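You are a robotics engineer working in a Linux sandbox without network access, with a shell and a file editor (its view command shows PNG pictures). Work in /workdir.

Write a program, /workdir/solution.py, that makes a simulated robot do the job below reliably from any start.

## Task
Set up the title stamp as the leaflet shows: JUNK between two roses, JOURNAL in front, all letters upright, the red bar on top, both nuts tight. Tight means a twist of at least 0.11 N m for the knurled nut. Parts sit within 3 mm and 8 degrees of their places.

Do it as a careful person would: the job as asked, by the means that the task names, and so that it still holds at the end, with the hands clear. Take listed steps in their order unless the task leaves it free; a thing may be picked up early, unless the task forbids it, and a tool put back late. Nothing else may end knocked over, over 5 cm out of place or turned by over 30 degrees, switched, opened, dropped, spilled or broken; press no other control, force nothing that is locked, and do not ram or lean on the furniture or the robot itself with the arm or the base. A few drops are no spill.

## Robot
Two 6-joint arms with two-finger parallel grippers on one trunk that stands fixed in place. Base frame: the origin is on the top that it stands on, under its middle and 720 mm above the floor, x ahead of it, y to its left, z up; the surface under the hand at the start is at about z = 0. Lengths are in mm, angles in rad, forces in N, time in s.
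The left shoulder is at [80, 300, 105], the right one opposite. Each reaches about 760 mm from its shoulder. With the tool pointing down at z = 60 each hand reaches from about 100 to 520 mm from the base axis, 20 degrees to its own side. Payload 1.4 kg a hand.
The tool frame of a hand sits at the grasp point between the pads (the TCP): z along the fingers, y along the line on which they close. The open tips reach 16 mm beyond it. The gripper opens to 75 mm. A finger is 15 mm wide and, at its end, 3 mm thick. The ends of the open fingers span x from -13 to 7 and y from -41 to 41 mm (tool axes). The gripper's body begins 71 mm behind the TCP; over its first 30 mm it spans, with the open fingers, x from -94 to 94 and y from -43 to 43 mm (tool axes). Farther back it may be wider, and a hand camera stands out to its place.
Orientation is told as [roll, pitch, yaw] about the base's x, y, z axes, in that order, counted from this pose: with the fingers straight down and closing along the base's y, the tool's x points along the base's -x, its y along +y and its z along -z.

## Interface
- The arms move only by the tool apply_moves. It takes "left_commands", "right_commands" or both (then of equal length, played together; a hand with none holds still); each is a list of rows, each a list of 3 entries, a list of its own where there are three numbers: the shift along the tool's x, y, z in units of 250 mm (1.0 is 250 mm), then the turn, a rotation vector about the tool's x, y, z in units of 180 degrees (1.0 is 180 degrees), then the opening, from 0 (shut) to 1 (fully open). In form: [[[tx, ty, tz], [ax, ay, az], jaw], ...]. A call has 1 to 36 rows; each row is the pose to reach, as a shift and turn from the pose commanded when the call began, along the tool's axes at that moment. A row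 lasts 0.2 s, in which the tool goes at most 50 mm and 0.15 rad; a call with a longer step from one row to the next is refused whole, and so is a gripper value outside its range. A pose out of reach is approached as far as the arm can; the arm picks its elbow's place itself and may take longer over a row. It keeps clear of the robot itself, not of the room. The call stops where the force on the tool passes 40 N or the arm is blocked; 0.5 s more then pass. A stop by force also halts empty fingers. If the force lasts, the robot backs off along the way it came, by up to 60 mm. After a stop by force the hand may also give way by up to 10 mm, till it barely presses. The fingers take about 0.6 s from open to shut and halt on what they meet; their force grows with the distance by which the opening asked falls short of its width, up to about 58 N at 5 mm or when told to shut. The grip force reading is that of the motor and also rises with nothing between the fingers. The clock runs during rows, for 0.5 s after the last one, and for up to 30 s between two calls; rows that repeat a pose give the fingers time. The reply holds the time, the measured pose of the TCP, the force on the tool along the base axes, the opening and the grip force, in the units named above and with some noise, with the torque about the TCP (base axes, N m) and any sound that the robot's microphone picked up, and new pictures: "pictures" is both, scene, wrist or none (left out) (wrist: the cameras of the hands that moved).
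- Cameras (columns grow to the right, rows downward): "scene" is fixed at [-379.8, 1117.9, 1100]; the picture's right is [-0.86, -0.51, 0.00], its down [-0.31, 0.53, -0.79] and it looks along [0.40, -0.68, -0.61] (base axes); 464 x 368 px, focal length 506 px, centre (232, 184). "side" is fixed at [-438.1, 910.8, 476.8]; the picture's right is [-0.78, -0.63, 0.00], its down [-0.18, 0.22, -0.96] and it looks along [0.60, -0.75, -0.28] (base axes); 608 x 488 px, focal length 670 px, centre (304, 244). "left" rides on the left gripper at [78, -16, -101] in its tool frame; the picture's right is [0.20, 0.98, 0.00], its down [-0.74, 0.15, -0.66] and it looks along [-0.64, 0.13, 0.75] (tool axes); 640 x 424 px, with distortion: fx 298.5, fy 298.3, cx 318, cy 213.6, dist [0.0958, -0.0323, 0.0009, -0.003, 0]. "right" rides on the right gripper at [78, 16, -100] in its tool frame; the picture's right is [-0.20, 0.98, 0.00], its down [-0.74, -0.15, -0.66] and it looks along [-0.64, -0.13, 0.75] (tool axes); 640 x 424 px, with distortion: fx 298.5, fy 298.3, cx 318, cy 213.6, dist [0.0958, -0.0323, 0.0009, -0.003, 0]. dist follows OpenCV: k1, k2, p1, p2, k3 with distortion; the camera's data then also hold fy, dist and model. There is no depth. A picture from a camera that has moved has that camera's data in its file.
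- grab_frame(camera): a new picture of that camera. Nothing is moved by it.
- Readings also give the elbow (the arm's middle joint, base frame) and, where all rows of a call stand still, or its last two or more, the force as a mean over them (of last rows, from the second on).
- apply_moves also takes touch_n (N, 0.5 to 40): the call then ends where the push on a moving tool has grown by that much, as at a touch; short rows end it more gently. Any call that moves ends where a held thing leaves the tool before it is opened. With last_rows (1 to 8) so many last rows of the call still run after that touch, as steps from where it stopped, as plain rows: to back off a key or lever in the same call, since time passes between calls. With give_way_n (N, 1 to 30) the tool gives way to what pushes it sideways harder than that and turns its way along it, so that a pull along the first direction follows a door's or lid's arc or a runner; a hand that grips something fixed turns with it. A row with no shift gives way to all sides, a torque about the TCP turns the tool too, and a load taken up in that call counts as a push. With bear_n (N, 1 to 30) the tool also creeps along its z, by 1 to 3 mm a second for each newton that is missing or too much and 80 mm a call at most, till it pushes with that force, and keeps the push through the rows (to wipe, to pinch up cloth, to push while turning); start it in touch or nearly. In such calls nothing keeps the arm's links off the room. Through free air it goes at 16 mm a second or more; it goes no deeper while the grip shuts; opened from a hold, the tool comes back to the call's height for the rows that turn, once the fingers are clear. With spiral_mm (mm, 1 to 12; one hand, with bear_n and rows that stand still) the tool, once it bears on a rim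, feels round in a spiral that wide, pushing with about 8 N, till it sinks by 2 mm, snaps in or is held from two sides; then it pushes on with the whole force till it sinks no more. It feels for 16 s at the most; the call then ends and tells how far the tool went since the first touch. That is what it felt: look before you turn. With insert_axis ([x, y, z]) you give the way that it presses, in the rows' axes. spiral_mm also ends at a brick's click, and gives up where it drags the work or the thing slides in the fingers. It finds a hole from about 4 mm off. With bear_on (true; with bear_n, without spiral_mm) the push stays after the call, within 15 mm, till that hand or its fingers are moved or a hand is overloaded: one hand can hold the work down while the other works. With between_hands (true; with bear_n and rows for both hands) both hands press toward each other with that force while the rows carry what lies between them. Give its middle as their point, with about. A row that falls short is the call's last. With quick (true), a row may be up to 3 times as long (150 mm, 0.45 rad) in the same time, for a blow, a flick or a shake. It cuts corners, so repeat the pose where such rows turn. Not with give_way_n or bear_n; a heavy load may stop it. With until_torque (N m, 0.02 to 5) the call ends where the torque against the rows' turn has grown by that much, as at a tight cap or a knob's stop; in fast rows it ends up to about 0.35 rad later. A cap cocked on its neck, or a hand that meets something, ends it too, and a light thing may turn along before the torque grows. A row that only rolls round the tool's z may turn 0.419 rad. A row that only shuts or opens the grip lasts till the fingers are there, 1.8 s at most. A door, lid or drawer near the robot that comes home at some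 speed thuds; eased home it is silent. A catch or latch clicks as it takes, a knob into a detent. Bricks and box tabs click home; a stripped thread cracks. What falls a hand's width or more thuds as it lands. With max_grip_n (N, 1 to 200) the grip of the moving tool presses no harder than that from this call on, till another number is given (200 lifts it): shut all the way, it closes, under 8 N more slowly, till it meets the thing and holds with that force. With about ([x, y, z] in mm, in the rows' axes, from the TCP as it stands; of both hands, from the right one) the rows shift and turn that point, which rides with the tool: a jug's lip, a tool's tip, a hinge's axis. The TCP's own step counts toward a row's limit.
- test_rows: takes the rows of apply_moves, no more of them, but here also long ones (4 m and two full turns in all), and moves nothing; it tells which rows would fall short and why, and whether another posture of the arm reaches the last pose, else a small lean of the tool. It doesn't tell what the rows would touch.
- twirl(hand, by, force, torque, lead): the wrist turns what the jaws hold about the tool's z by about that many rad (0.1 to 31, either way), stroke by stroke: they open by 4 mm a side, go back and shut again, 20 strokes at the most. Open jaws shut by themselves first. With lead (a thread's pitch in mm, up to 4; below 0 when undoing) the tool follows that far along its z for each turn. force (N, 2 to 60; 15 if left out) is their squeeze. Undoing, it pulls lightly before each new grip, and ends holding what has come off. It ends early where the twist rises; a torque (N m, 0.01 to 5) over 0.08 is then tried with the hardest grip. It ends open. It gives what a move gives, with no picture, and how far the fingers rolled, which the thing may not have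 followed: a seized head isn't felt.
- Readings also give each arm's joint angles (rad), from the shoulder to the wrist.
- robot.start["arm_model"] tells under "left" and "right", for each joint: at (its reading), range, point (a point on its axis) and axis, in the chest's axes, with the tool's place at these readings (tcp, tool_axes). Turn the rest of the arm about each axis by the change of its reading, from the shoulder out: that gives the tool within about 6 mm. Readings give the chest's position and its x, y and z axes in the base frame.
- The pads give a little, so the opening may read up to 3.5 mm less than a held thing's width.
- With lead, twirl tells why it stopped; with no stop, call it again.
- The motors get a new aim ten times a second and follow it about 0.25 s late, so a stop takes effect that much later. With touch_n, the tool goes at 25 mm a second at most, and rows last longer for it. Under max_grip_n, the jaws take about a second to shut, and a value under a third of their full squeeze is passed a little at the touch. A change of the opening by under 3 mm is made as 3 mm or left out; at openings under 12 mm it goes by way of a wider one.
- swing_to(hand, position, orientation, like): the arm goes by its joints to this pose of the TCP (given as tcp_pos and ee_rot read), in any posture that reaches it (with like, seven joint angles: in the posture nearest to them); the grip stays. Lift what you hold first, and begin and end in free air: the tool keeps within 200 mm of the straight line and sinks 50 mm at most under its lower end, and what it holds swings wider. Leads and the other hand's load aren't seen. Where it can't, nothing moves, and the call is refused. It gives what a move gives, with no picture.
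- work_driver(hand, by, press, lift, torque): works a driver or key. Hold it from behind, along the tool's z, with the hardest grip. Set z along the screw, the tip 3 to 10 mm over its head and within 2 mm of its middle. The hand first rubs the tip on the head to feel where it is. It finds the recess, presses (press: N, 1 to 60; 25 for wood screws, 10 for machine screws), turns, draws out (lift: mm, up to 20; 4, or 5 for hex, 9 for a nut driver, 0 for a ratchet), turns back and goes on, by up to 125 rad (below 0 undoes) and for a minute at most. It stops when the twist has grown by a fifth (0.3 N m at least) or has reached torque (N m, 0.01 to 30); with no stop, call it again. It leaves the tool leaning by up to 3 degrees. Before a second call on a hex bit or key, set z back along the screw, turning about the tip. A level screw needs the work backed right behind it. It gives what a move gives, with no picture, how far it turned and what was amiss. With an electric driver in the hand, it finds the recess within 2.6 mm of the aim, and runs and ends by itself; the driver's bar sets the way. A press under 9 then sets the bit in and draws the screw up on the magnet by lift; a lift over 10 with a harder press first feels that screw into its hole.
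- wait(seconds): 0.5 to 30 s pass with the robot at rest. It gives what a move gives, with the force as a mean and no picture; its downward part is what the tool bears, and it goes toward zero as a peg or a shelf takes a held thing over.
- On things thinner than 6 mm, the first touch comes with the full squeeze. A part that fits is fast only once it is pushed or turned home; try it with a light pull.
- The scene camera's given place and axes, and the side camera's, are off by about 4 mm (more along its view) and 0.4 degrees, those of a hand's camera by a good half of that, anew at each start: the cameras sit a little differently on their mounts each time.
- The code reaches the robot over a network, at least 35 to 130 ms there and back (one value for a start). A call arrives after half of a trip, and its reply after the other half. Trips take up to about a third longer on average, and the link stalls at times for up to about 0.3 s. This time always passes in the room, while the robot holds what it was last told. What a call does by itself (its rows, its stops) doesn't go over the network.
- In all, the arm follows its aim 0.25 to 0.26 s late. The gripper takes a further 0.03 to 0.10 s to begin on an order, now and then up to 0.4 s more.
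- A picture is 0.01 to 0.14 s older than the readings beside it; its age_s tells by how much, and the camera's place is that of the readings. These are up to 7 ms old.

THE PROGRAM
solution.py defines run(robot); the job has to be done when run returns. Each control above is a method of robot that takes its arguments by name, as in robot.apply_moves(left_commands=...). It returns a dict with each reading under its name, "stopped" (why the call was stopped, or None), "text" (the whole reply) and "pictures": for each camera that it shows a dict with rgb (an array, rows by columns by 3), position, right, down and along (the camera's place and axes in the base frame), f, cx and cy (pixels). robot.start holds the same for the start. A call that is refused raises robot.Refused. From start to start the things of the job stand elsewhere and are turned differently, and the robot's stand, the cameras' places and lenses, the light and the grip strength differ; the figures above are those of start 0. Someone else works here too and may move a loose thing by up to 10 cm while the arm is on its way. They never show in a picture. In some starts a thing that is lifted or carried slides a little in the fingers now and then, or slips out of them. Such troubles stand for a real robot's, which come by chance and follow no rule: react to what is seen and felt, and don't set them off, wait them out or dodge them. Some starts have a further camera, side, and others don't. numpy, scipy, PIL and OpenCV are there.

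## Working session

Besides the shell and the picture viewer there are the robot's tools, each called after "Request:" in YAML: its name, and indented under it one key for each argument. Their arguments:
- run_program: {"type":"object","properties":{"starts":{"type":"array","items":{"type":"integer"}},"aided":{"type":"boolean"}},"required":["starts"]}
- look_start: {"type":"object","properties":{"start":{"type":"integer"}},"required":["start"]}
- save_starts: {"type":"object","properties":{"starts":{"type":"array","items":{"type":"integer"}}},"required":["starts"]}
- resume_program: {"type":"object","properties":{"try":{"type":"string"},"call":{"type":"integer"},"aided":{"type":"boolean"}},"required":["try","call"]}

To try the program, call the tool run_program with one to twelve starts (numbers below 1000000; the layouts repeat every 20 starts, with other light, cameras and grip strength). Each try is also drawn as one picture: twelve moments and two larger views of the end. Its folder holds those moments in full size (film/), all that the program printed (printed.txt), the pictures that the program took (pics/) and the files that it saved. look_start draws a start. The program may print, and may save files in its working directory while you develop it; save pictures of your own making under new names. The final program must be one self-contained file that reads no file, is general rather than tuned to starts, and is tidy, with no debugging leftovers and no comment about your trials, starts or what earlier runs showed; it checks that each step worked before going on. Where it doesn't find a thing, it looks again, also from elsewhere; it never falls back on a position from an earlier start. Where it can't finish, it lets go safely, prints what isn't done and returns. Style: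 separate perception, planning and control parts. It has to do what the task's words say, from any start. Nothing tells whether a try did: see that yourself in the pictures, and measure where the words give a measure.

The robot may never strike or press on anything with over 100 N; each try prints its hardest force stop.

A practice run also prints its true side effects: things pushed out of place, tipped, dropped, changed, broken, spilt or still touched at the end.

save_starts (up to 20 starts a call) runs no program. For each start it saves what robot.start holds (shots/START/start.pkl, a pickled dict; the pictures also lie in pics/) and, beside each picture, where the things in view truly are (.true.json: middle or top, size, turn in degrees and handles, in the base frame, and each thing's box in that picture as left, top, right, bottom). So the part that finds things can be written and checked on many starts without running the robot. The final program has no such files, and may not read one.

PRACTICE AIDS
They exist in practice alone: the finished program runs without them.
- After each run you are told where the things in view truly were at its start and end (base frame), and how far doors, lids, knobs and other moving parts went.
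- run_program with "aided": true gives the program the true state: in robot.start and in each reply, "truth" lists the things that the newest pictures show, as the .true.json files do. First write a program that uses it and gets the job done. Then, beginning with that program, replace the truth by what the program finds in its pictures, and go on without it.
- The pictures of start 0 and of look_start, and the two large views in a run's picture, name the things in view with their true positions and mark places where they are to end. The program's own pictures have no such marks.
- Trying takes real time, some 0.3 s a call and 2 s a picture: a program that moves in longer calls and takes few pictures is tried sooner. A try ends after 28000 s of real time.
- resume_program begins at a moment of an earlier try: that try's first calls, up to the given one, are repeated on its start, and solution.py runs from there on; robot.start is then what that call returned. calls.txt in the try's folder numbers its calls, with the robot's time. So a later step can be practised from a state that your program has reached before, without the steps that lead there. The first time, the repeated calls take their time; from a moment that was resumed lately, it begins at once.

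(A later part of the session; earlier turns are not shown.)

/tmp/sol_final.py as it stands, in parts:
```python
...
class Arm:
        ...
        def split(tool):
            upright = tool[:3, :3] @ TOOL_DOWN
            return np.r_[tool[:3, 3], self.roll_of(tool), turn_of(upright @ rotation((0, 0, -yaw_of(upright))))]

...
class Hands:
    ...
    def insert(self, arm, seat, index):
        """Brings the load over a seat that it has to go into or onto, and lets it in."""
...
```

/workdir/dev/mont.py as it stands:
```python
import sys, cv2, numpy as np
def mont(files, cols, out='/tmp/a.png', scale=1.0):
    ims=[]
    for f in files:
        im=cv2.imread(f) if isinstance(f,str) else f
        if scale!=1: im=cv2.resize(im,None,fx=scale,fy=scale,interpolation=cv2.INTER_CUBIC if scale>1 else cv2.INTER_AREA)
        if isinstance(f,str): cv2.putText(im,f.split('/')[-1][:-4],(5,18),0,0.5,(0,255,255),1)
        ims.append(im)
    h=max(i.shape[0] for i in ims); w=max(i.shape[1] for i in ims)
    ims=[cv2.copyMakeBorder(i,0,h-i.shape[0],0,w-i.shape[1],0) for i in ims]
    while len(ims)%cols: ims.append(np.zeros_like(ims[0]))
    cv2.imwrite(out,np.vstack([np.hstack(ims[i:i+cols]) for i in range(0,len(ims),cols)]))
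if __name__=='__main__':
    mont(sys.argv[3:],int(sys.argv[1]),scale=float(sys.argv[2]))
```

```bash
cd /workdir; cat src/q_skills.py
```

```text
# ======================================================================================
# Control: taking, seating and screwing
# ======================================================================================

class Setback(Exception):
    """A step went wrong in a way that looking again and starting it anew may mend."""


class Hands:
    """Both arms; one works while the other keeps out of its way."""
    FIRST_LOOKS = [(270, 110, -0.3), (270, 30, -0.3), (220, 110, -0.6), (330, 110, -0.3), (270, 200, -0.6)]
    STROKE, MOST_STROKES = 3.1, 24
    RUN_GRIP, RUN_TORQUE, FINAL_GRIP, FINAL_TORQUE = 15, 0.12, 30, 0.22

    def __init__(self, robot, scene):
        self.scene, self.busy = scene, None
        self.arms = [Arm(robot, side, scene) for side in SIDES]

    def find_bearings(self):
        """Has each arm measure its camera's mount and find the kit."""
        for arm in self.arms:
            sign = SIDES[arm.side]
            calibrated = arm.calibrate()
            self.use(arm)
            for x, y, yaw in self.FIRST_LOOKS:
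                arm.move(tool_pose(x, sign * y, 150, sign * yaw), opening=0 if calibrated else None, look=True)
                calibrated = calibrated or arm.calibrate()
                if calibrated and arm.lock():
                    break
            else:
                raise Setback(f"the {arm.side} hand's camera doesn't find the holder")

    def use(self, arm):
        """Parks the arm that worked last, unless it is this one."""
        busy, self.busy = self.busy, None
        if busy and busy is not arm:
            home = inverse(busy.tracker.kit) @ tool_pose(215, SIDES[busy.side] * 320, 140)
            busy.move(*plan_route(busy, home, self.scene.obstacles()))
            for other in self.arms:
                other.tested.clear()        # the arm now parked may have been in the way
        self.busy = arm

    def travel(self, arm, goal, opening=None):
        self.use(arm)
        if opening is not None:
            arm.opening = opening
        stopped = arm.move(*plan_route(arm, goal, self.scene.obstacles(but=arm.load)), look=True)
        self.check_hold(arm)
        if stopped:
            raise Setback(stopped)

    def look_at(self, point, rolls=(None,)):
        """Pictures of a point, taken with the wrist at each of these turns as far as that can be done."""
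        views = []
        for roll in rolls:
            plan = plan_look(self.arms, point, roll)
            if plan:
                self.travel(*plan, opening=0)
                views.append(plan[0].view)
        return [view for view in views if view.fitted]

    def check_hold(self, arm):
        if arm.load and not arm.holds(arm.span):
            thing, arm.load = arm.load, None
            self.scene.forget(thing)
            raise Setback(f"the {thing} slipped out")

    def take(self, arm, thing, grasp):
        handling = HANDLING[type(thing)]

        def miss(height):
            return np.abs(twist_to(arm.tool, raised(thing.pose @ grasp.pose, height)))

        def approach(height, tolerance, **options):
            for _ in range(4):
                if (miss(height) < (tolerance, tolerance, 2 * tolerance, 0.05, 0.05, 0.05)).all():
                    return
                arm.move(raised(thing.pose @ grasp.pose, height), fine=True, look=True, **options)
                self.scene.locate(thing, arm.view)
            if miss(height)[:3].max() > 3 * tolerance:
                raise Setback(f"the hand can't get at the {thing}")

        def sight():
            if not self.scene.locate(thing, arm.view):
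                self.scene.forget(thing)
                raise Setback(f"the {thing} isn't where it was")

        def note_grip():
            arm.grip = thing.squared(inverse(arm.tool) @ thing.pose)
            thing.pose = arm.tool @ arm.grip

        self.travel(arm, raised(thing.pose @ grasp.pose, 25), opening=grasp.width + grasp.room)
        sight()
        approach(25, 3.5)
        if grasp.room < 10:
            approach(14, 1.0, touch_n=10)
        approach(0, 1.1, touch_n=10)
        before = arm.tool
        arm.move(opening=0, look=True, max_grip_n=handling.grip)
        if not arm.holds(grasp.width):
            self.scene.forget(thing)
            raise Setback(f"the hand missed the {thing}")
        if arm.tool[2, 3] - before[2, 3] > 0.8:     # it may have lifted the thing by an unknown part of that
            arm.move(opening=grasp.width + min(handling.slack, grasp.room))
            arm.move(opening=0, look=True, max_grip_n=handling.grip)
        note_grip()
        self.scene.locate(thing, arm.view)
        note_grip()
        arm.load, arm.span = thing, grasp.width
        arm.move(raised(arm.tool, handling.lift), fine=True, step=15, look=True)
        self.review(arm)

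    def review(self, arm, seat=None):
        """After a move with a load: where the load, the holder and the seat now are."""
        self.check_hold(arm)
        arm.load.follow(arm.view, arm.tool, self.scene.obstacles(but=arm.load))
        arm.grip = inverse(arm.tool) @ arm.load.pose
        for target in {self.scene.holder, seat and seat.on} - {None}:
            target.locate(arm.view, self.scene.boxes())

    def insert(self, arm, seat, index):
        """Brings the load over a seat that it has to go into or onto, and lets it in."""
        thing, marks = arm.load, HANDLING[type(arm.load)].marks
        aside = np.zeros(3)

        def tool_at(height):
            return pose(aside + (0, 0, height)) @ seat.goal(index) @ inverse(arm.grip)

        def offsets():
            return carry(thing.pose, marks) - carry(seat.goal(index), marks) - aside

        def go(height, **options):
            arm.move(tool_at(height), fine=True, look=True, **options)
            self.review(arm, seat)

        def align(height, tolerance, **options):
            for _ in range(7):
                if np.abs(offsets()[:, :2]).max() < tolerance and np.abs(offsets()[:, 2] - height).max() < 2.5:
                    return
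                go(height, **options)

        def is_in():
            return offsets()[:, 2].max() < max(seat.depth - 3, 2.0)

        self.travel(arm, tool_at(seat.height))
        self.review(arm, seat)
        for attempt, shift in enumerate(((0, 0), (0, 0), (0.9, 0), (-0.9, 0), (0, 0.9), (0, -0.9))):
            align(seat.height, 2.5)
            aside = arm.tool[:3, :2] @ shift * (1, 1, 0)
            align(seat.depth + 3, seat.play, touch_n=8)
            go(-1, touch_n=8)
            if not is_in() and attempt % 2 and offsets()[:, 2].min() < seat.depth + 3:
                arm.move(hold=10, look=True, bear_n=4, spiral_mm=3)
                self.review(arm, seat)
            if is_in():
                break
            if offsets()[:, 2].min() > seat.depth + 5 and attempt:
                raise Setback(f"something is in the way of the {thing}")
        else:
            raise Setback(f"the {thing} won't go into its place")
        aside = np.zeros(3)
        for _ in range(2):
            if offsets()[:, 2].max() > 2.5:
                go(-1, touch_n=10)

    def set_down(self, arm, seat):
        """Lowers the load onto the mat till it touches."""
        def tool_at(height):
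            return raised(seat.goal(), height) @ inverse(arm.grip)

        self.travel(arm, tool_at(seat.height))
        self.review(arm)
        arm.move(tool_at(seat.height), fine=True, look=True)
        for _ in range(3):
            before = arm.tool
            arm.move(tool_at(-7), fine=True, touch_n=7, step=5)
            if before[2, 3] - arm.tool[2, 3] < 1.5 or arm.tool[2, 3] < tool_at(1)[2, 3]:
                break
        self.check_hold(arm)

    def let_go(self, arm):
        """Opens the hand and raises it till the fingers are well above the thing."""
        thing, arm.load = arm.load, None
        arm.move(opening=arm.span + HANDLING[type(thing)].slack, hold=2)
        overlap = max(box.top for box in thing.boxes()) - carry(arm.tool, hand_points(0))[:, 2].min()
        arm.move(raised(arm.tool, max(28, overlap + 16)), fine=True, look=True, step=15)

    def transfer(self, plan):
        self.take(plan.arm, plan.thing, plan.grasp)
        if plan.seat.depth:
            self.insert(plan.arm, plan.seat, plan.index)
        else:
            self.set_down(plan.arm, plan.seat)
        plan.thing.pose = plan.seat.goal(plan.index)
        self.let_go(plan.arm)

    def stand_by(self):
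        """After a setback: sets down what is held, and brings the hand up."""
        arm = self.busy
        if arm is None or not arm.locked:
            return
        if arm.load is None:
            arm.move(opening=min(max(arm.width() + 8, arm.opening), FULL_OPENING), hold=2)
            arm.move(eased(arm, raised(arm.tool, max(0, 120 - arm.tool[2, 3]))), look=True, step=20)
            return
        thing, seat = arm.load, plan_set_down(arm, SURROUNDS + self.scene.obstacles(but=arm.load))
        with contextlib.suppress(Setback):
            if seat:
                self.set_down(arm, seat)
                thing.pose = seat.goal()
        if arm.load:
            self.let_go(arm)
            self.scene.forget(thing)

    def tighten(self, nut, stud_y):
        """Runs a nut that sits on its stud down, stroke by stroke, and tightens it."""
        arm = min(self.arms, key=lambda arm: plan_distance(arm.base(), (0, stud_y)))
        opening = 2 * NUT_R + HANDLING[Nut].slack

        def tool_at(height):
            x, y, z = nut.pose[:3, 3]
            return tool_pose(x, y, z + 8 + height, arm.bearing((x, y)) + self.STROKE / 2)

        def measure():
            self.scene.holder.locate(arm.view, self.scene.boxes())
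            nut.pose = level_pose(*carry(self.scene.holder.pose, (0, stud_y, 0))[:2], nut.pose[2, 3])
            if not nut.locate_on_stud(arm.view, 0.8):
                raise Setback("the nut isn't seen on its stud")

        def take_hold(force):
            for _ in range(4):
                measure()
                if (np.abs(twist_to(arm.tool, tool_at(0))[:3]) < 1.2).all():
                    break
                arm.move(tool_at(0), fine=True, look=True, touch_n=10)
            arm.move(opening=0, max_grip_n=force)
            if not arm.holds(2 * NUT_R):
                raise Setback("the hand missed the nut")

        def turn_back():
            arm.move(opening=opening)
            arm.roll(arm.roll_of(arm.tool) - self.STROKE / 2, look=True)

        self.travel(arm, tool_at(18), opening=opening)
        for count in range(self.MOST_STROKES):
            take_hold(self.RUN_GRIP)
            if count < 2 and nut.pose[2, 3] > NUT_DOWN_Z + 4:
                stopped = arm.roll(self.STROKE, step=0.3, bear_n=3)
            else:
                stopped = arm.roll(self.STROKE, until_torque=self.RUN_TORQUE)
            nut.pose[2, 3] = max(NUT_DOWN_Z, nut.pose[2, 3] - LEAD * self.STROKE / (2 * np.pi))
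            turn_back()
            if stopped and nut.pose[2, 3] < NUT_DOWN_Z + 2.5:
                take_hold(self.FINAL_GRIP)
                stopped = arm.roll(0.6, step=0.02, until_torque=self.FINAL_TORQUE)
                turn_back()
                if stopped:
                    arm.move(raised(arm.tool, 28), fine=True, look=True)
                    return
        raise Setback("the nut doesn't get tight")
```

View /workdir/runs/029_start1114/film.png

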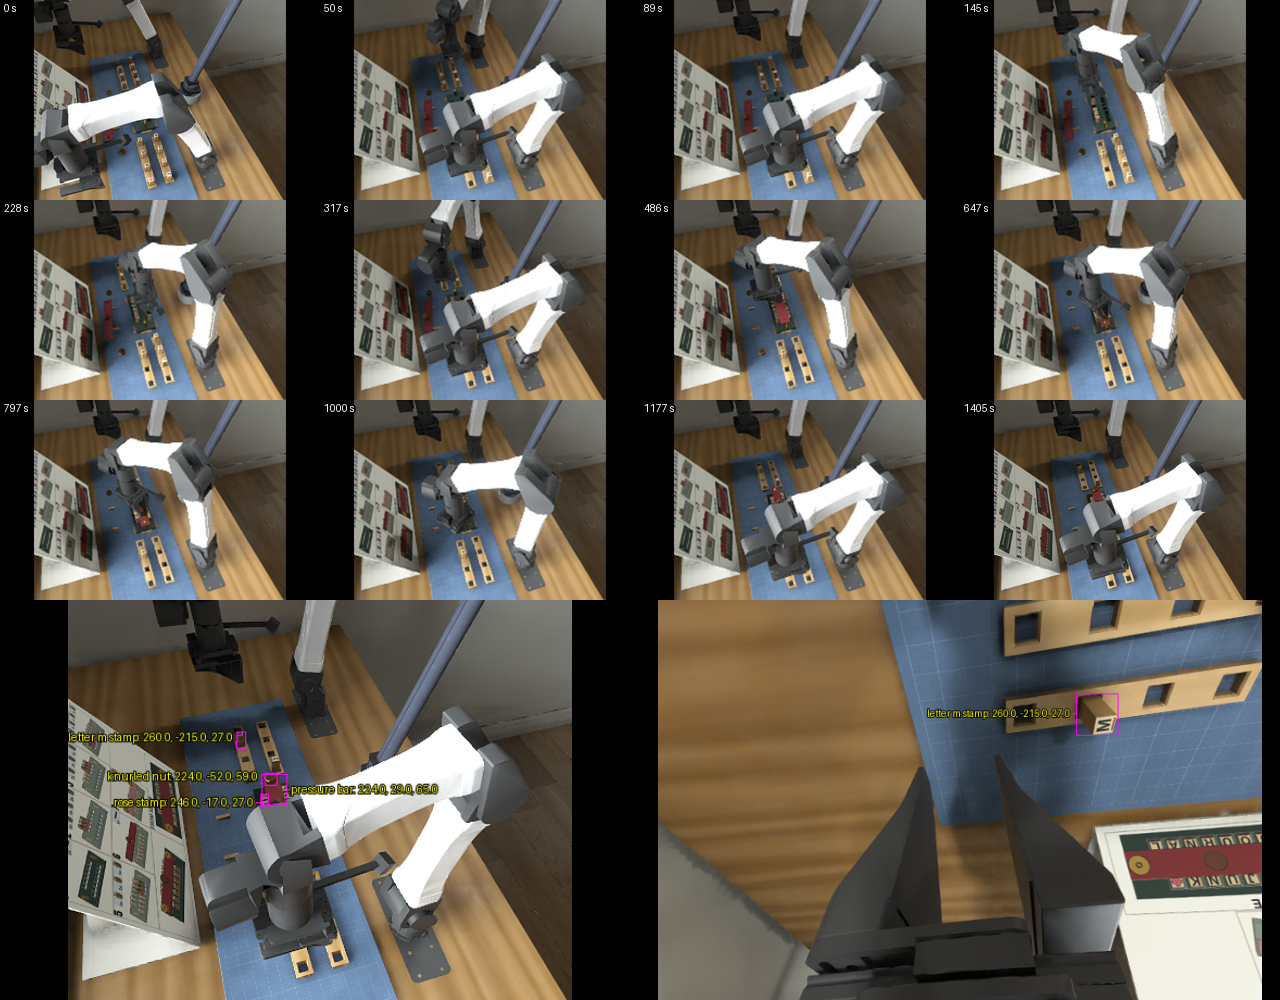

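```bash
cd /workdir; cat > dev/trace.py <<'EOF'
import sys, glob, json, numpy as np
d=sys.argv[1]; a=int(sys.argv[2]); b=int(sys.argv[3])
out=[]
for f in sorted(glob.glob(d+'/pics/*.json'), key=lambda f:int(f.split('/')[-1].split('_')[0])):
    n,side=f.split('/')[-1][:-5].split('_')[:2]
    if side not in('left','right') or not a<=int(n)<=b: continue
    c=json.load(open(f))
    sg=1 if side=='left' else -1
    Rc=np.array([[0.2*sg,0.98,0],[-0.74,0.15*sg,-0.66],[-0.64,0.13*sg,0.75]]).T
    Rb=np.array([c['right'],c['down'],c['along']]).T
    R=Rb@np.linalg.inv(Rc)
    p=np.array(c['position'])-R@np.array([78,-16*sg,-101])
    out.append(f"{n}{side[0]}({p[0]:.0f},{p[1]:.0f},{p[2]:.0f})")
print(' '.join(out))
EOF
python3 dev/trace.py runs/029_start1114 260 1000
```

```text
260l(203,73,102) 261l(202,76,74) 262l(203,75,72) 263l(202,74,53) 265l(202,74,78) 349r(202,-275,77) 350r(199,-271,52) 352r(201,-271,51) 353r(201,-271,50) 354r(204,-269,101) 355r(304,-14,67) 356r(304,-8,64) 359r(304,-8,80) 362l(298,3,83) 363l(296,4,56) 364l(297,2,55) 365l(297,0,56) 367l(297,1,56) 368l(299,0,104) 369l(202,58,104) 371l(202,55,73) 372l(202,55,73) 373l(203,56,72) 374l(204,56,54) 376l(205,56,78) 378r(263,-128,78) 380r(264,-127,54) 381r(264,-128,53) 382r(264,-126,102) 383r(211,14,110) 384r(210,14,77) 385r(209,15,76) 386r(209,15,58) 388r(209,16,81) 392l(196,226,81) 393l(198,225,54) 394l(198,225,53) 395l(198,224,103) 396l(205,16,103) 397l(200,17,74) 398l(202,15,71) 399l(203,16,71) 400l(205,16,73) 401l(205,18,71) 402l(205,17,72) 404l(204,15,73) 405l(203,17,55) 407l(202,17,80) 409l(197,177,81) 410l(201,181,52) 411l(198,180,53) 412l(197,179,52) 413l(198,179,53) 414l(197,180,100) 415l(204,1,103) 416l(202,-1,74) 418l(202,-1,71) 419l(204,-2,73) 420l(205,-3,75) 421l(204,-1,74) 422l(203,-1,74) 423l(203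,-2,73) 424l(203,-3,56) 426l(203,-4,81) 428r(262,-177,76) 429r(263,-175,53) 431r(264,-175,53) 432r(264,-178,102) 433r(209,-45,107) 434r(210,-41,105) 435r(209,-43,76) 436r(209,-41,75) 437r(211,-41,57) 439r(212,-40,82) 442l(241,69,130) 445r(227,-15,133) 446r(361,20,73) 447r(366,25,46) 448r(365,20,44) 449r(365,21,46) 450r(364,22,46) 451r(363,22,46) 452r(363,21,70) 453r(230,15,104) 454r(231,16,107) 455r(231,18,103) 456r(230,17,98) 458r(230,18,98) 459r(229,18,99) 460r(229,18,100) 461r(229,17,101) 462r(229,17,101) 463r(229,16,97) 464r(231,17,106) 465r(229,16,98) 466r(231,17,100) 467r(230,16,99) 468r(230,17,99) 469r(231,18,97) 470r(227,17,88) 472r(228,18,88) 473r(229,18,88) 475r(229,17,115) 478l(231,32,131) 480l(231,32,131) 482l(209,34,131) 485l(217,35,115) 486l(220,36,92) 487l(220,36,91) 488l(220,34,115) 489l(223,31,111) 490l(223,34,103) 491l(224,33,103) 493l(222,33,84) 495l(223,33,114) 496l(211,35,131) 497l(329,185,52) 498l(329,189,24) 499l(330,187,23) 500l(330,187,24) 501l(330,186,24) 502l(328,186,47) 503l(222,114,108) 504l(222,118,89) 505l(223,117,85) 506l(224,117,85) 507l(225,117,85) 508l(225,117,85) 509l(224,115,86) 511l(222,117,86) 512l(222,118,82) 513l(224,115,109) 514l(221,117,87) 515l(222,116,85) 516l(224,114,85) 517l(223,116,85) 518l(223,118,82) 519l(223,118,81) 521l(228,113,107) 522l(224,116,110) 523l(221,120,86) 524l(223,119,85) 525l(223,118,85) 526l(222,118,86) 527l(222,117,86) 528l(222,117,86) 529l(222,117,86) 530l(222,119,81) 531l(221,118,107) 532l(221,118,110) 533l(220,118,90) 534l(222,116,84) 535l(224,116,85) 536l(223,115,86) 537l(223,116,86) 538l(221,117,87) 539l(221,117,87) 540l(221,117,81) 541l(222,117,81) 543l(225,111,107) 544l(223,115,109) 545l(221,119,87) 546l(222,119,86) 547l(223,118,85) 548l(224,117,87) 549l(223,117,86) 550l(222,118,86) 551l(223,117,86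) 552l(221,118,82) 553l(222,117,109) 554l(220,118,88) 555l(220,116,86) 556l(220,116,81) 557l(220,117,81) 560l(152,155,31) 561l(153,153,33) 564l(153,157,50) 565l(159,161,130) 567l(150,158,129) 569l(150,150,132) 571l(153,157,48) 572l(151,155,23) 573l(152,155,22) 574l(152,156,47) 575l(225,114,108) 576l(223,113,88) 578l(224,115,84) 579l(224,114,84) 580l(226,113,84) 581l(225,113,84) 582l(225,114,84) 583l(224,115,81) 584l(226,112,107) 585l(225,114,110) 586l(220,117,87) 587l(222,115,85) 588l(224,115,84) 589l(223,114,81) 590l(224,115,81) 591l(229,110,105) 592l(226,115,108) 593l(223,117,88) 595l(224,115,84) 596l(224,115,84) 597l(224,114,84) 598l(224,114,84) 599l(224,114,84) 600l(224,113,85) 601l(224,114,81) 602l(227,114,108) 603l(225,115,88) 604l(224,112,84) 605l(224,112,85) 606l(225,112,85) 607l(225,113,85) 608l(225,113,85) 609l(224,115,81) 610l(224,114,81) 611l(230,108,105) 612l(225,113,110) 614l(223,117,85) 615l(225,115,84) 616l(224,116,85) 617l(224,116,81) 618l(225,116,107) 619l(222,116,86) 620l(223,113,84) 621l(222,112,86) 622l(222,113,86) 623l(221,115,85) 624l(224,114,86) 625l(222,115,85) 626l(222,115,81) 627l(224,115,81) 628l(305,119,32) 629l(298,121,32) 633l(295,122,47) 636l(300,128,128) 637l(294,126,129) 638l(297,120,131) 639l(299,122,52) 640l(297,124,24) 641l(298,121,24) 642l(298,121,24) 643l(300,120,45) 644l(222,114,108) 645l(223,117,87) 646l(226,115,84) 647l(226,115,85) 648l(224,114,85) 649l(224,115,85) 650l(223,115,82) 651l(226,111,110) 653l(223,114,111) 654l(222,117,89) 655l(223,116,88) 656l(223,115,88) 657l(223,115,87) 658l(224,114,83) 659l(225,114,82) 660l(226,111,107) 661l(224,115,111) 662l(222,118,91) 663l(222,116,87) 664l(222,116,87) 665l(222,115,87) 666l(222,115,87) 667l(222,114,87) 668l(222,115,88) 669l(221,117,83) 670l(223,116,109) 671l(223,116,113) 672l(223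,114,89) 673l(224,114,82) 674l(224,114,82) 676l(226,114,107) 677l(225,115,111) 678l(223,117,90) 679l(224,115,86) 680l(224,115,87) 681l(223,116,88) 682l(223,116,88) 683l(223,115,88) 684l(223,114,82) 685l(224,114,110) 686l(223,115,91) 687l(221,116,85) 688l(222,114,87) 689l(221,114,87) 690l(221,114,87) 691l(220,115,87) 692l(222,114,88) 693l(222,115,83) 694l(221,115,82) 696l(155,152,36) 697l(151,151,37) 701l(150,155,51) 703l(158,160,131) 705l(150,159,131) 707l(150,151,131) 709l(152,157,50) 710l(151,156,23) 711l(151,157,22) 712l(151,156,46) 713l(221,118,108) 714l(223,116,87) 715l(223,116,76) 717l(225,117,103) 718l(226,112,98) 719l(224,112,82) 723l(225,111,77) 725l(225,113,80) 729l(223,113,77) 730l(225,113,80) 734l(224,112,80) 738l(224,113,80) 739l(223,112,80) 743l(223,112,80) 747l(224,113,79) 751l(223,111,79) 752l(222,114,78) 753l(224,113,77) 754l(223,112,77) 759l(223,111,79) 760l(222,112,78) 761l(223,113,78) 765l(224,111,78) 766l(223,114,76) 767l(222,112,77) 771l(224,111,77) 772l(223,112,77) 776l(223,111,78) 777l(221,113,77) 778l(222,112,77) 782l(222,111,75) 786l(221,112,75) 787l(224,112,76) 792l(224,111,76) 796l(224,111,76) 800l(222,108,76) 801l(224,112,76) 805l(224,112,76) 806l(225,111,103) 808r(336,-113,52) 809r(333,-113,49) 810r(333,-111,27) 811r(331,-113,23) 812r(332,-111,24) 813r(332,-111,24) 814r(333,-111,48) 815r(227,-62,109) 816r(228,-65,89) 817r(229,-62,86) 818r(229,-61,87) 819r(229,-60,88) 820r(228,-61,88) 821r(227,-63,83) 822r(229,-60,114) 823r(227,-59,93) 824r(228,-61,89) 825r(229,-61,90) 826r(231,-61,90) 827r(230,-61,90) 828r(230,-61,91) 830r(229,-61,91) 831r(228,-62,84) 832r(228,-61,84) 833r(230,-58,113) 834r(228,-61,115) 835r(225,-65,90) 836r(228,-63,91) 837r(228,-64,90) 838r(229,-62,91) 839r(227,-63,91) 840r(226,-63,85) 842r(226,-65,112) 844r(225,-65,123) 845r(221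,-62,130) 846r(226,-68,132) 847r(233,-70,130) 848r(226,-98,130) 849r(229,-104,130) 850r(235,-105,129) 857l(224,-85,62) 858l(227,-85,33) 859l(228,-86,34) 860l(229,-83,56) 861l(342,304,41) 862l(340,299,41) 865l(339,300,60) 866l(338,307,127) 867l(335,300,128) 868l(340,296,128) 873l(336,300,48) 874l(335,299,23) 875l(335,299,24) 876l(334,299,26) 877l(331,297,25) 878l(330,298,24) 879l(328,299,48) 880l(348,305,40) 881l(344,304,43) 885l(345,303,58) 886l(336,305,126) 887l(335,300,128) 888l(339,296,129) 889l(344,303,48) 891l(342,302,22) 892l(342,302,21) 893l(343,301,46) 894l(222,-44,106) 895l(225,-46,111) 896l(226,-45,87) 897l(225,-47,85) 898l(224,-49,86) 899l(223,-47,87) 900l(224,-48,88) 901l(224,-47,85) 902l(224,-48,87) 903l(223,-48,77) 905l(224,-48,105) 908r(230,-63,95) 909r(230,-60,77) 910r(228,-59,76) 914r(227,-59,74) 915r(227,-59,74) 916r(229,-58,76) 917r(229,-60,78) 918r(229,-62,76) 922r(229,-64,75) 923r(229,-60,76) 927r(229,-59,75) 932r(229,-58,76) 933r(228,-59,76) 937r(229,-59,75) 941r(229,-61,75) 945r(229,-59,75) 946r(227,-60,73) 950r(228,-60,72) 954r(229,-61,74) 955r(227,-60,72) 956r(230,-60,72) 960r(230,-60,73) 961r(228,-60,72) 965r(228,-61,72) 969r(229,-58,72) 970r(227,-61,71) 971r(227,-61,71) 972r(230,-59,71) 973r(230,-60,71) 978r(231,-60,72) 979r(229,-61,71) 980r(231,-59,74) 981r(228,-61,70) 982r(229,-60,71) 986r(230,-59,71) 987r(229,-61,97)
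```

```bash
cd /workdir; cat > dev/crop.py <<'EOF'
import sys, glob, cv2, numpy as np
sys.path.insert(0,'dev')
from mont import mont
d=sys.argv[1]; out=sys.argv[2]; cols=int(sys.argv[3]); x0,y0,x1,y1=map(int,sys.argv[4].split(',')); sc=float(sys.argv[5])
ims=[]
for n in sys.argv[6:]:
    f=glob.glob(f'{d}/pics/{int(n):03d}_*.png')[0]
    im=cv2.resize(cv2.imread(f)[y0:y1,x0:x1],None,fx=sc,fy=sc,interpolation=cv2.INTER_CUBIC)
    cv2.putText(im,f.split('/')[-1][:-4],(5,16),0,0.5,(0,255,255),1); ims.append(im)
mont(ims,cols,out)
EOF
python3 dev/crop.py runs/029_start1114 /tmp/c1.png 4 240,110,400,270 2 502 503 504 508 512 513 517 519 521 529 530 541 583 610 714 715
python3 dev/crop.py runs/029_start1114 /tmp/c2.png 4 200,80,440,280 1.33 814 815 816 820 821 822 830 832 833 834 839 840 842 844 848 857
```

```text
(no output)
```

View /tmp/c1.png

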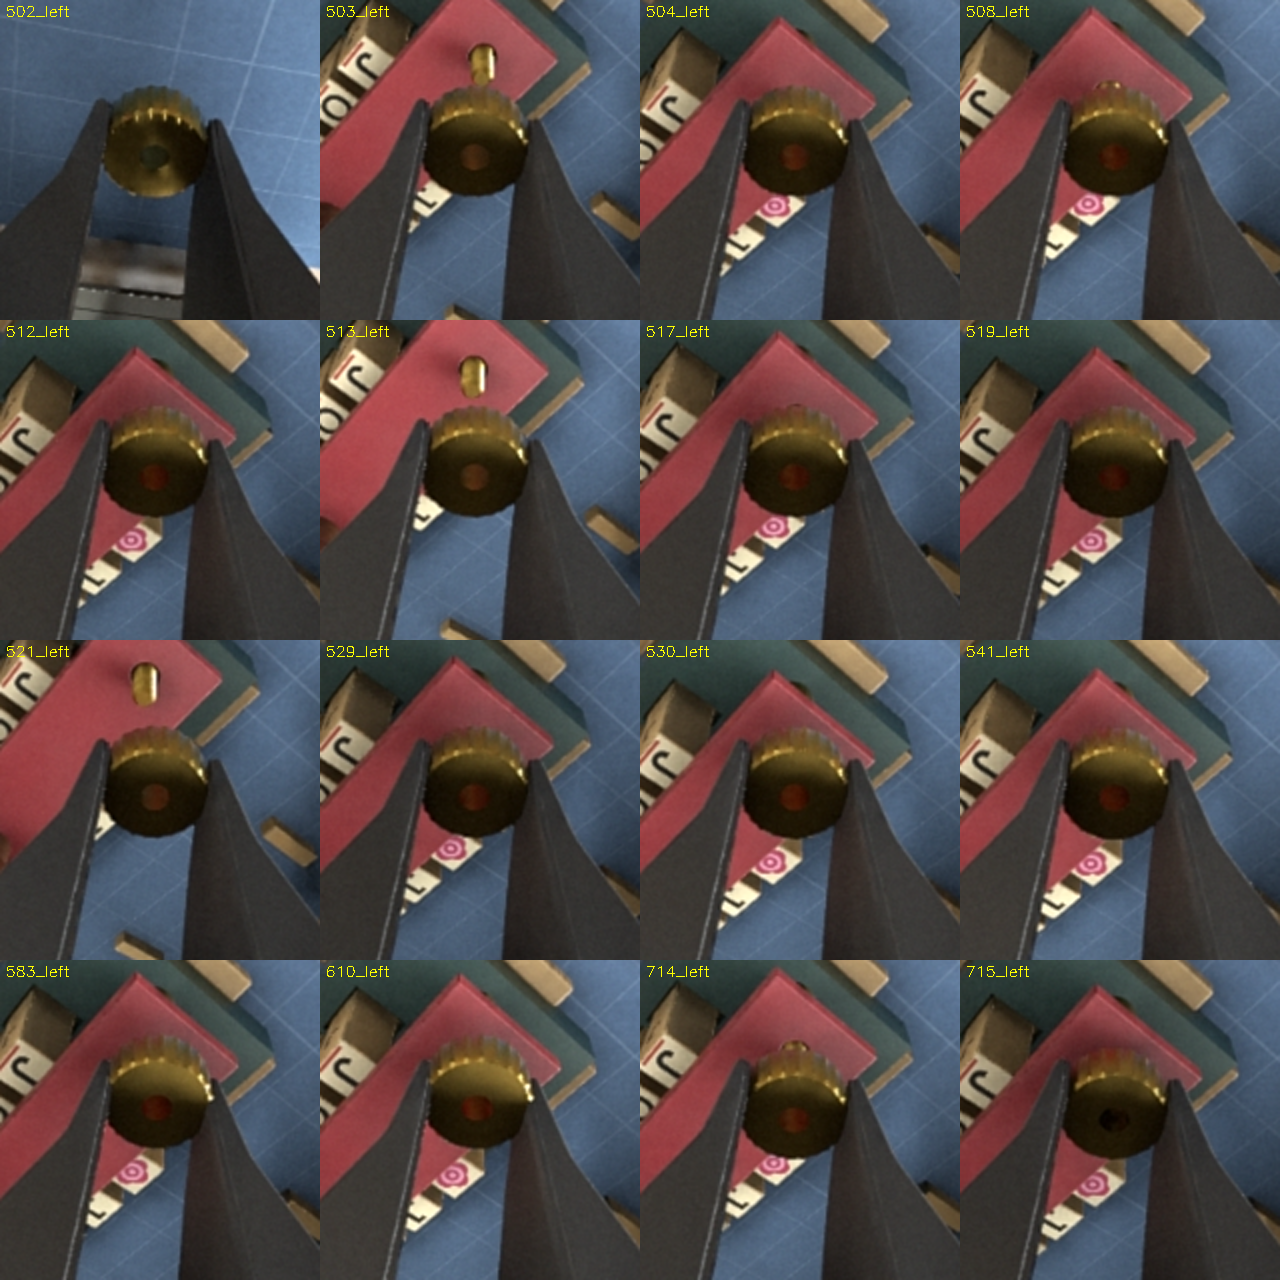

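View /tmp/c2.png

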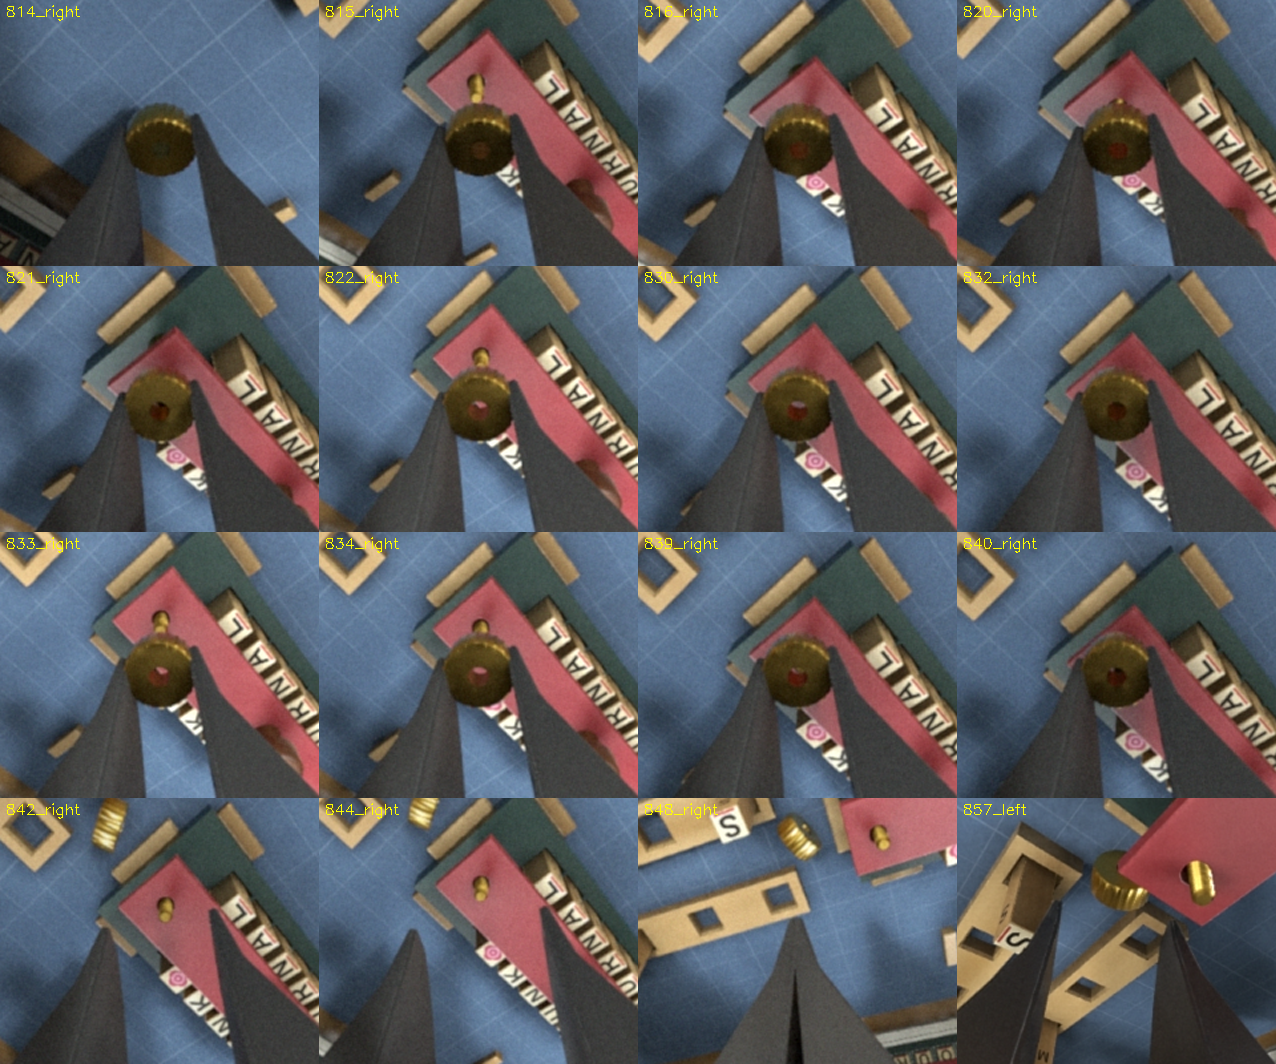

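```bash
cd /workdir; cat src/g_things.py
```

```text
# ======================================================================================
# Perception: following the loose things
# ======================================================================================

class Thing:
    """A loose thing. Its frame is centred on its top, with z out of it.

    MIDDLE: the middle of the part that is gripped. UPRIGHT: the tilt up to which it stands as it should.
    """
    MIDDLE, UPRIGHT = (0, 0, 0), np.radians(8)

    def __init__(self, place):
        self.pose = place

    def moved_to(self, place):
        twin = copy.copy(self)
        twin.pose = place
        return twin

    def middle(self):
        return carry(self.pose, self.MIDDLE)

    def is_upright(self):
        return tilt_of(self.pose) < self.UPRIGHT

    def is_made_up_for_by(self, found):
        """Whether finding that thing ends the search for this one."""
        return type(found) is type(self)

    def inherit(self, former):
        """Takes over what no picture shows from the entry that it had before it went missing."""

    def squared(self, grip):
        """Its pose in the tool frame once the pads have pressed it straight between them."""
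        return self._centred(grip, aligning(grip[:3, 2], grip[:3, 2] * (1, 0, 1)))

    def _centred(self, grip, turn):
        grip = nudged(grip, np.r_[0, 0, 0, turn])
        grip[1, 3] -= carry(grip, self.MIDDLE)[1]
        return grip

    def _adopt(self, fit, count, support=0.6):
        good = fit.count >= count and fit.support >= support
        if good:
            self.pose = fit.pose
        return good

    def locate(self, view, obstacles):
        """Corrects the pose from a picture; False if the thing isn't about where it was."""
        fit = fit_thing([view], self, pose(self.middle()), spread((0.8, 0.8, 0.2), (0.2, 0.2, 1.5)),
                        lambda _, points: view.sees(points, obstacles))
        return self._adopt(fit, 12, 0.45)


class Stamp(Thing):
    """Its x points to the letter's top. The glyph is None while the label hasn't been read."""
    MIDDLE = (0, 0, -STAMP_LENGTH / 2)

    def __init__(self, place, glyph=None):
        super().__init__(place)
        self.glyph = glyph

    def __str__(self):
        return {None: "stamp", "*": "rose stamp"}.get(self.glyph, f"stamp {self.glyph}")

    def boxes(self):
        return [Box(self.pose @ pose(self.MIDDLE), (STAMP_HALF, STAMP_HALF, STAMP_LENGTH / 2))]

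    @staticmethod
    def edges(eye):
        """The edges that show from a point of its own frame."""
        joint = RUBBER_THICK - STAMP_LENGTH
        wood = Box.standing(0, 0, (STAMP_HALF,) * 2, 0, joint)
        rubber = Box.standing(0, 0, (RUBBER_HALF,) * 2, joint, -STAMP_LENGTH)
        upper, lower = block_edges(wood, eye, CREASE, 3.0), block_edges(rubber, eye, RED, 3.0)
        upper[upper[:, 2] < joint + 0.1, 9] = LIGHT
        lower = lower[(lower[:, 2] < 0.1 - STAMP_LENGTH) & ~wood.hides(eye, lower[:, :3])]
        return np.concatenate([upper[~rubber.hides(eye, upper[:, :3])], lower])

    def is_made_up_for_by(self, found):
        """Fallen stamps can't be told apart, so any will do but a spare one."""
        return isinstance(found, Stamp) and (found.glyph in (None, self.glyph, *BACK_ROW, *FRONT_ROW) or not self.glyph)

    def squared(self, grip):
        across = np.abs(grip[1, :3]).argmax()
        return self._centred(grip, aligning(grip[:3, across], (0, grip[1, across], 0)))

    def locate(self, view, obstacles):
        if self.glyph is None:
            return super().locate(view, obstacles)
        reader = LabelReader(view, self.pose, 5)
        label = reader.follow(self.glyph)
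        if label.score > max(0.55, reader.read().score - 0.1):
            self.pose = label.pose
            return True
        prior = spread((1, 1, 0.01), (0.01, 0.01, 1))
        return reader.is_washed_out() and self._adopt(fit_lying([view], self, prior, obstacles), 18)

    def follow(self, view, tool, obstacles):
        """Corrects the pose if the picture shows that the stamp has slid along itself in the fingers."""
        if self.glyph is None:
            return
        label = LabelReader(view, self.pose, 7).follow(self.glyph)
        eye = view.camera[:3, 3]
        (slide, _), gap = nearest_approach(self.pose[:3, 3], self.pose[:3, 2], eye, label.pose[:3, 3] - eye)
        if label.score > 0.6 and gap < 1.5 and abs(slide) > 1.2:
            self.pose = self.pose @ pose((0, 0, slide))


class Bar(Thing):
    """Its frame is centred on the plate's top, with y along it."""
    MIDDLE, UPRIGHT = (0, 0, np.mean(KNOB_Z)), np.radians(30)

    def __str__(self):
        return "pressure bar"

    def boxes(self):
        return [Box(self.pose @ pose((0, 0, -BAR_THICK / 2)), (*BAR_HALF, BAR_THICK / 2)),
                Box(self.pose @ pose((0, 0, KNOB_Z[1] / 2)), (KNOB_R, KNOB_R, KNOB_Z[1] / 2))]

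    @staticmethod
    def edges(eye):
        plate, post = Bar(np.eye(4)).boxes()
        face = 0 if eye[2] > 0 else -BAR_THICK
        holes = [row for y in (STUD_Y, -STUD_Y) for row in edge_circle(0, y, face, BAR_HOLE_R, CREASE, 10)]
        flat = np.concatenate([block_edges(plate, eye, RED, 7.0), holes])
        knob = cylinder_edges(KNOB_R, *KNOB_Z, eye, 1.4)
        return np.concatenate([flat[~post.hides(eye, flat[:, :3])], knob[~plate.hides(eye, knob[:, :3])]])

    def locate(self, view, obstacles):
        return self._adopt(fit_lying([view], self, spread(2.5, (1.5, 4, 1.2)), obstacles), 45)

    def follow(self, view, tool, obstacles):
        """Corrects the pose for how the bar has slid or swung in the fingers."""
        prior = spread((0.7, 0.1, 2), (0.3, 4, 3))
        self._adopt(fit_held(view, tool, self, prior, obstacles), 35)


class Nut(Thing):
    """Both its faces look alike, but its thread takes only with the right one on top."""
    MIDDLE = (0, 0, -NUT_HEIGHT / 2)

    def __str__(self):
        return "knurled nut"

    def boxes(self):
        turns = (self.pose @ level_pose(*self.MIDDLE, yaw) for yaw in np.arange(4) * np.pi / 4)
        return [Box(middle, (0.95 * NUT_R, 0.4 * NUT_R, NUT_HEIGHT / 2)) for middle in turns]

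    def turned_over(self):
        """The pose that looks the same, with the other face on top."""
        return self.pose @ pose((0, 0, -NUT_HEIGHT)) @ turned((0, np.pi, 0))

    def inherit(self, former):
        if np.linalg.norm(self.middle() - former.middle()) < 15 and self.pose[:3, 2] @ former.pose[:3, 2] < -0.7:
            self.pose = self.turned_over()

    @staticmethod
    def edges(eye):
        faces = [z for z, sign in ((0, 1), (-NUT_HEIGHT, -1)) if (eye[2] - z) * sign > 0]
        holes = [edge_circle(0, 0, z, NUT_HOLE_R, DARK, 14) for z in faces]
        return np.concatenate([cylinder_edges(NUT_R, -NUT_HEIGHT, 0, eye, 0.8, 32)] + holes)

    def locate(self, view, obstacles):
        if not self.is_upright():
            return super().locate(view, obstacles)
        return self._adopt(fit_lying([view], self, spread((2, 2, 0.01), 0.01), obstacles), 20, 0.55)

    def locate_on_stud(self, view, doubt):
        """Like locate, for a nut on its stud whose height is known to within `doubt`."""
        return self._adopt(fit_lying([view], self, spread((0.6, 0.6, doubt), 0.1), []), 20, 0.45)

    def follow(self, view, tool, obstacles):
        """Corrects the pose if the picture shows that the nut has slid or swung in the fingers."""
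        fit = fit_held(view, tool, self, spread((0.2, 0.2, 3), (0.5, 7, 0.5)), obstacles)
        if abs(fit.values[2]) > 1.8 or abs(fit.values[4]) > np.radians(8):
            self._adopt(fit, 22, 0.45)


class Holder(Thing):
    """Its frame lies on the table. It has a little play between its cleats."""

    def __init__(self):
        super().__init__(np.eye(4))

    @staticmethod
    def edges(eye):
        outline = slab_edges(edge_rectangle(0, 0, HOLDER_Z, HOLDER_HALF, GREEN, 6), HOLDER_Z - MAT_Z, eye)
        pockets = [edge_rectangle(x, y, HOLDER_Z, (POCKET_HALF,) * 2, DARK, 6, 2) for _, x, y in POCKETS]
        return np.concatenate([outline] + pockets)

    def locate(self, view, obstacles):
        fit = fit_lying([view], self, spread((0.4, 0.4, 0.001), (0.001, 0.001, 0.2)), FIXED_BOXES + obstacles)
        ends = np.array([(0, STUD_Y, 0), (0, -STUD_Y, 0)])
        return np.abs(carry(fit.pose, ends) - ends).max() < HOLDER_PLAY and self._adopt(fit, 25, 0.5)


class Stud(Thing):
    """The threaded end of one of the holder's studs. Its frame lies on the table."""

    @staticmethod
    def edges(eye):
        return cylinder_edges(THREAD_R, BAR_SEATED_Z, STUD_Z, eye, 0.6, 14)

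    def locate(self, view, obstacles):
        in_sight = view.sees([carry(self.pose, (0, 0, STUD_Z + 3))], obstacles).all()
        return in_sight and self._adopt(fit_lying([view], self, spread((0.8, 0.8, 0.001), 0.001), obstacles), 16)


def boxes_of(things):
    return [box for thing in things for box in thing.boxes()]


def fit_thing(views, thing, pivot, prior, visible):
    """Fits a thing's pose to the pictures, moving it about the pose `pivot` and along its axes.

    visible(view, points) tells which points of the kit frame can be seen. The fit's `pose` is the result.
    """
    sights, arm = [], inverse(pivot) @ thing.pose
    for view in views:
        edges = thing.edges(carry(inverse(thing.pose), view.camera[:3, 3]))
        sights.append((view, edges[visible(view, carry(thing.pose, edges[:, :3]))], inverse(view.camera) @ pivot))
    fit = EdgeFit(sights, lambda x: nudged(np.eye(4), x) @ arm, prior)
    fit.pose = pivot @ fit.place(fit.values)
    return fit


def fit_lying(views, thing, prior, obstacles):
    """Fits the pose of a thing that isn't held; the prior is in its own axes."""
    return fit_thing(views, thing, thing.pose @ pose(thing.MIDDLE), prior,
                     lambda view, points: view.sees(points, obstacles))


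def fit_held(view, tool, thing, prior, obstacles):
    """Fits the pose of the thing between the fingers; the prior is in the tool's axes."""
    heights, far, thick = np.transpose(FINGER[::-1])

    def visible(_, points):
        eye = view.camera[:3, 3]
        rays = points[:, None] + np.linspace(0.005, 0.6, 60)[:, None] * (eye - points)[:, None]
        x, y, z = np.moveaxis(carry(inverse(tool), rays), -1, 0)
        y = np.abs(y) - view.opening / 2 - 0.5
        in_finger = ((z < heights[-1]) & (x < FINGER_NEAR) & (x > np.interp(z, heights, far))
                     & (y > 0) & (y < np.interp(z, heights, thick)))
        seen = ~in_finger.any(1)
        for box in obstacles:
            seen &= ~Box(box.middle, box.half + 0.7).hides(eye, points)
        return seen

    unmasked = copy.copy(view)
    unmasked.free = np.ones_like(view.free)
    return fit_thing([unmasked], thing, tool @ pose((0, 0, 10)), prior, visible)
```

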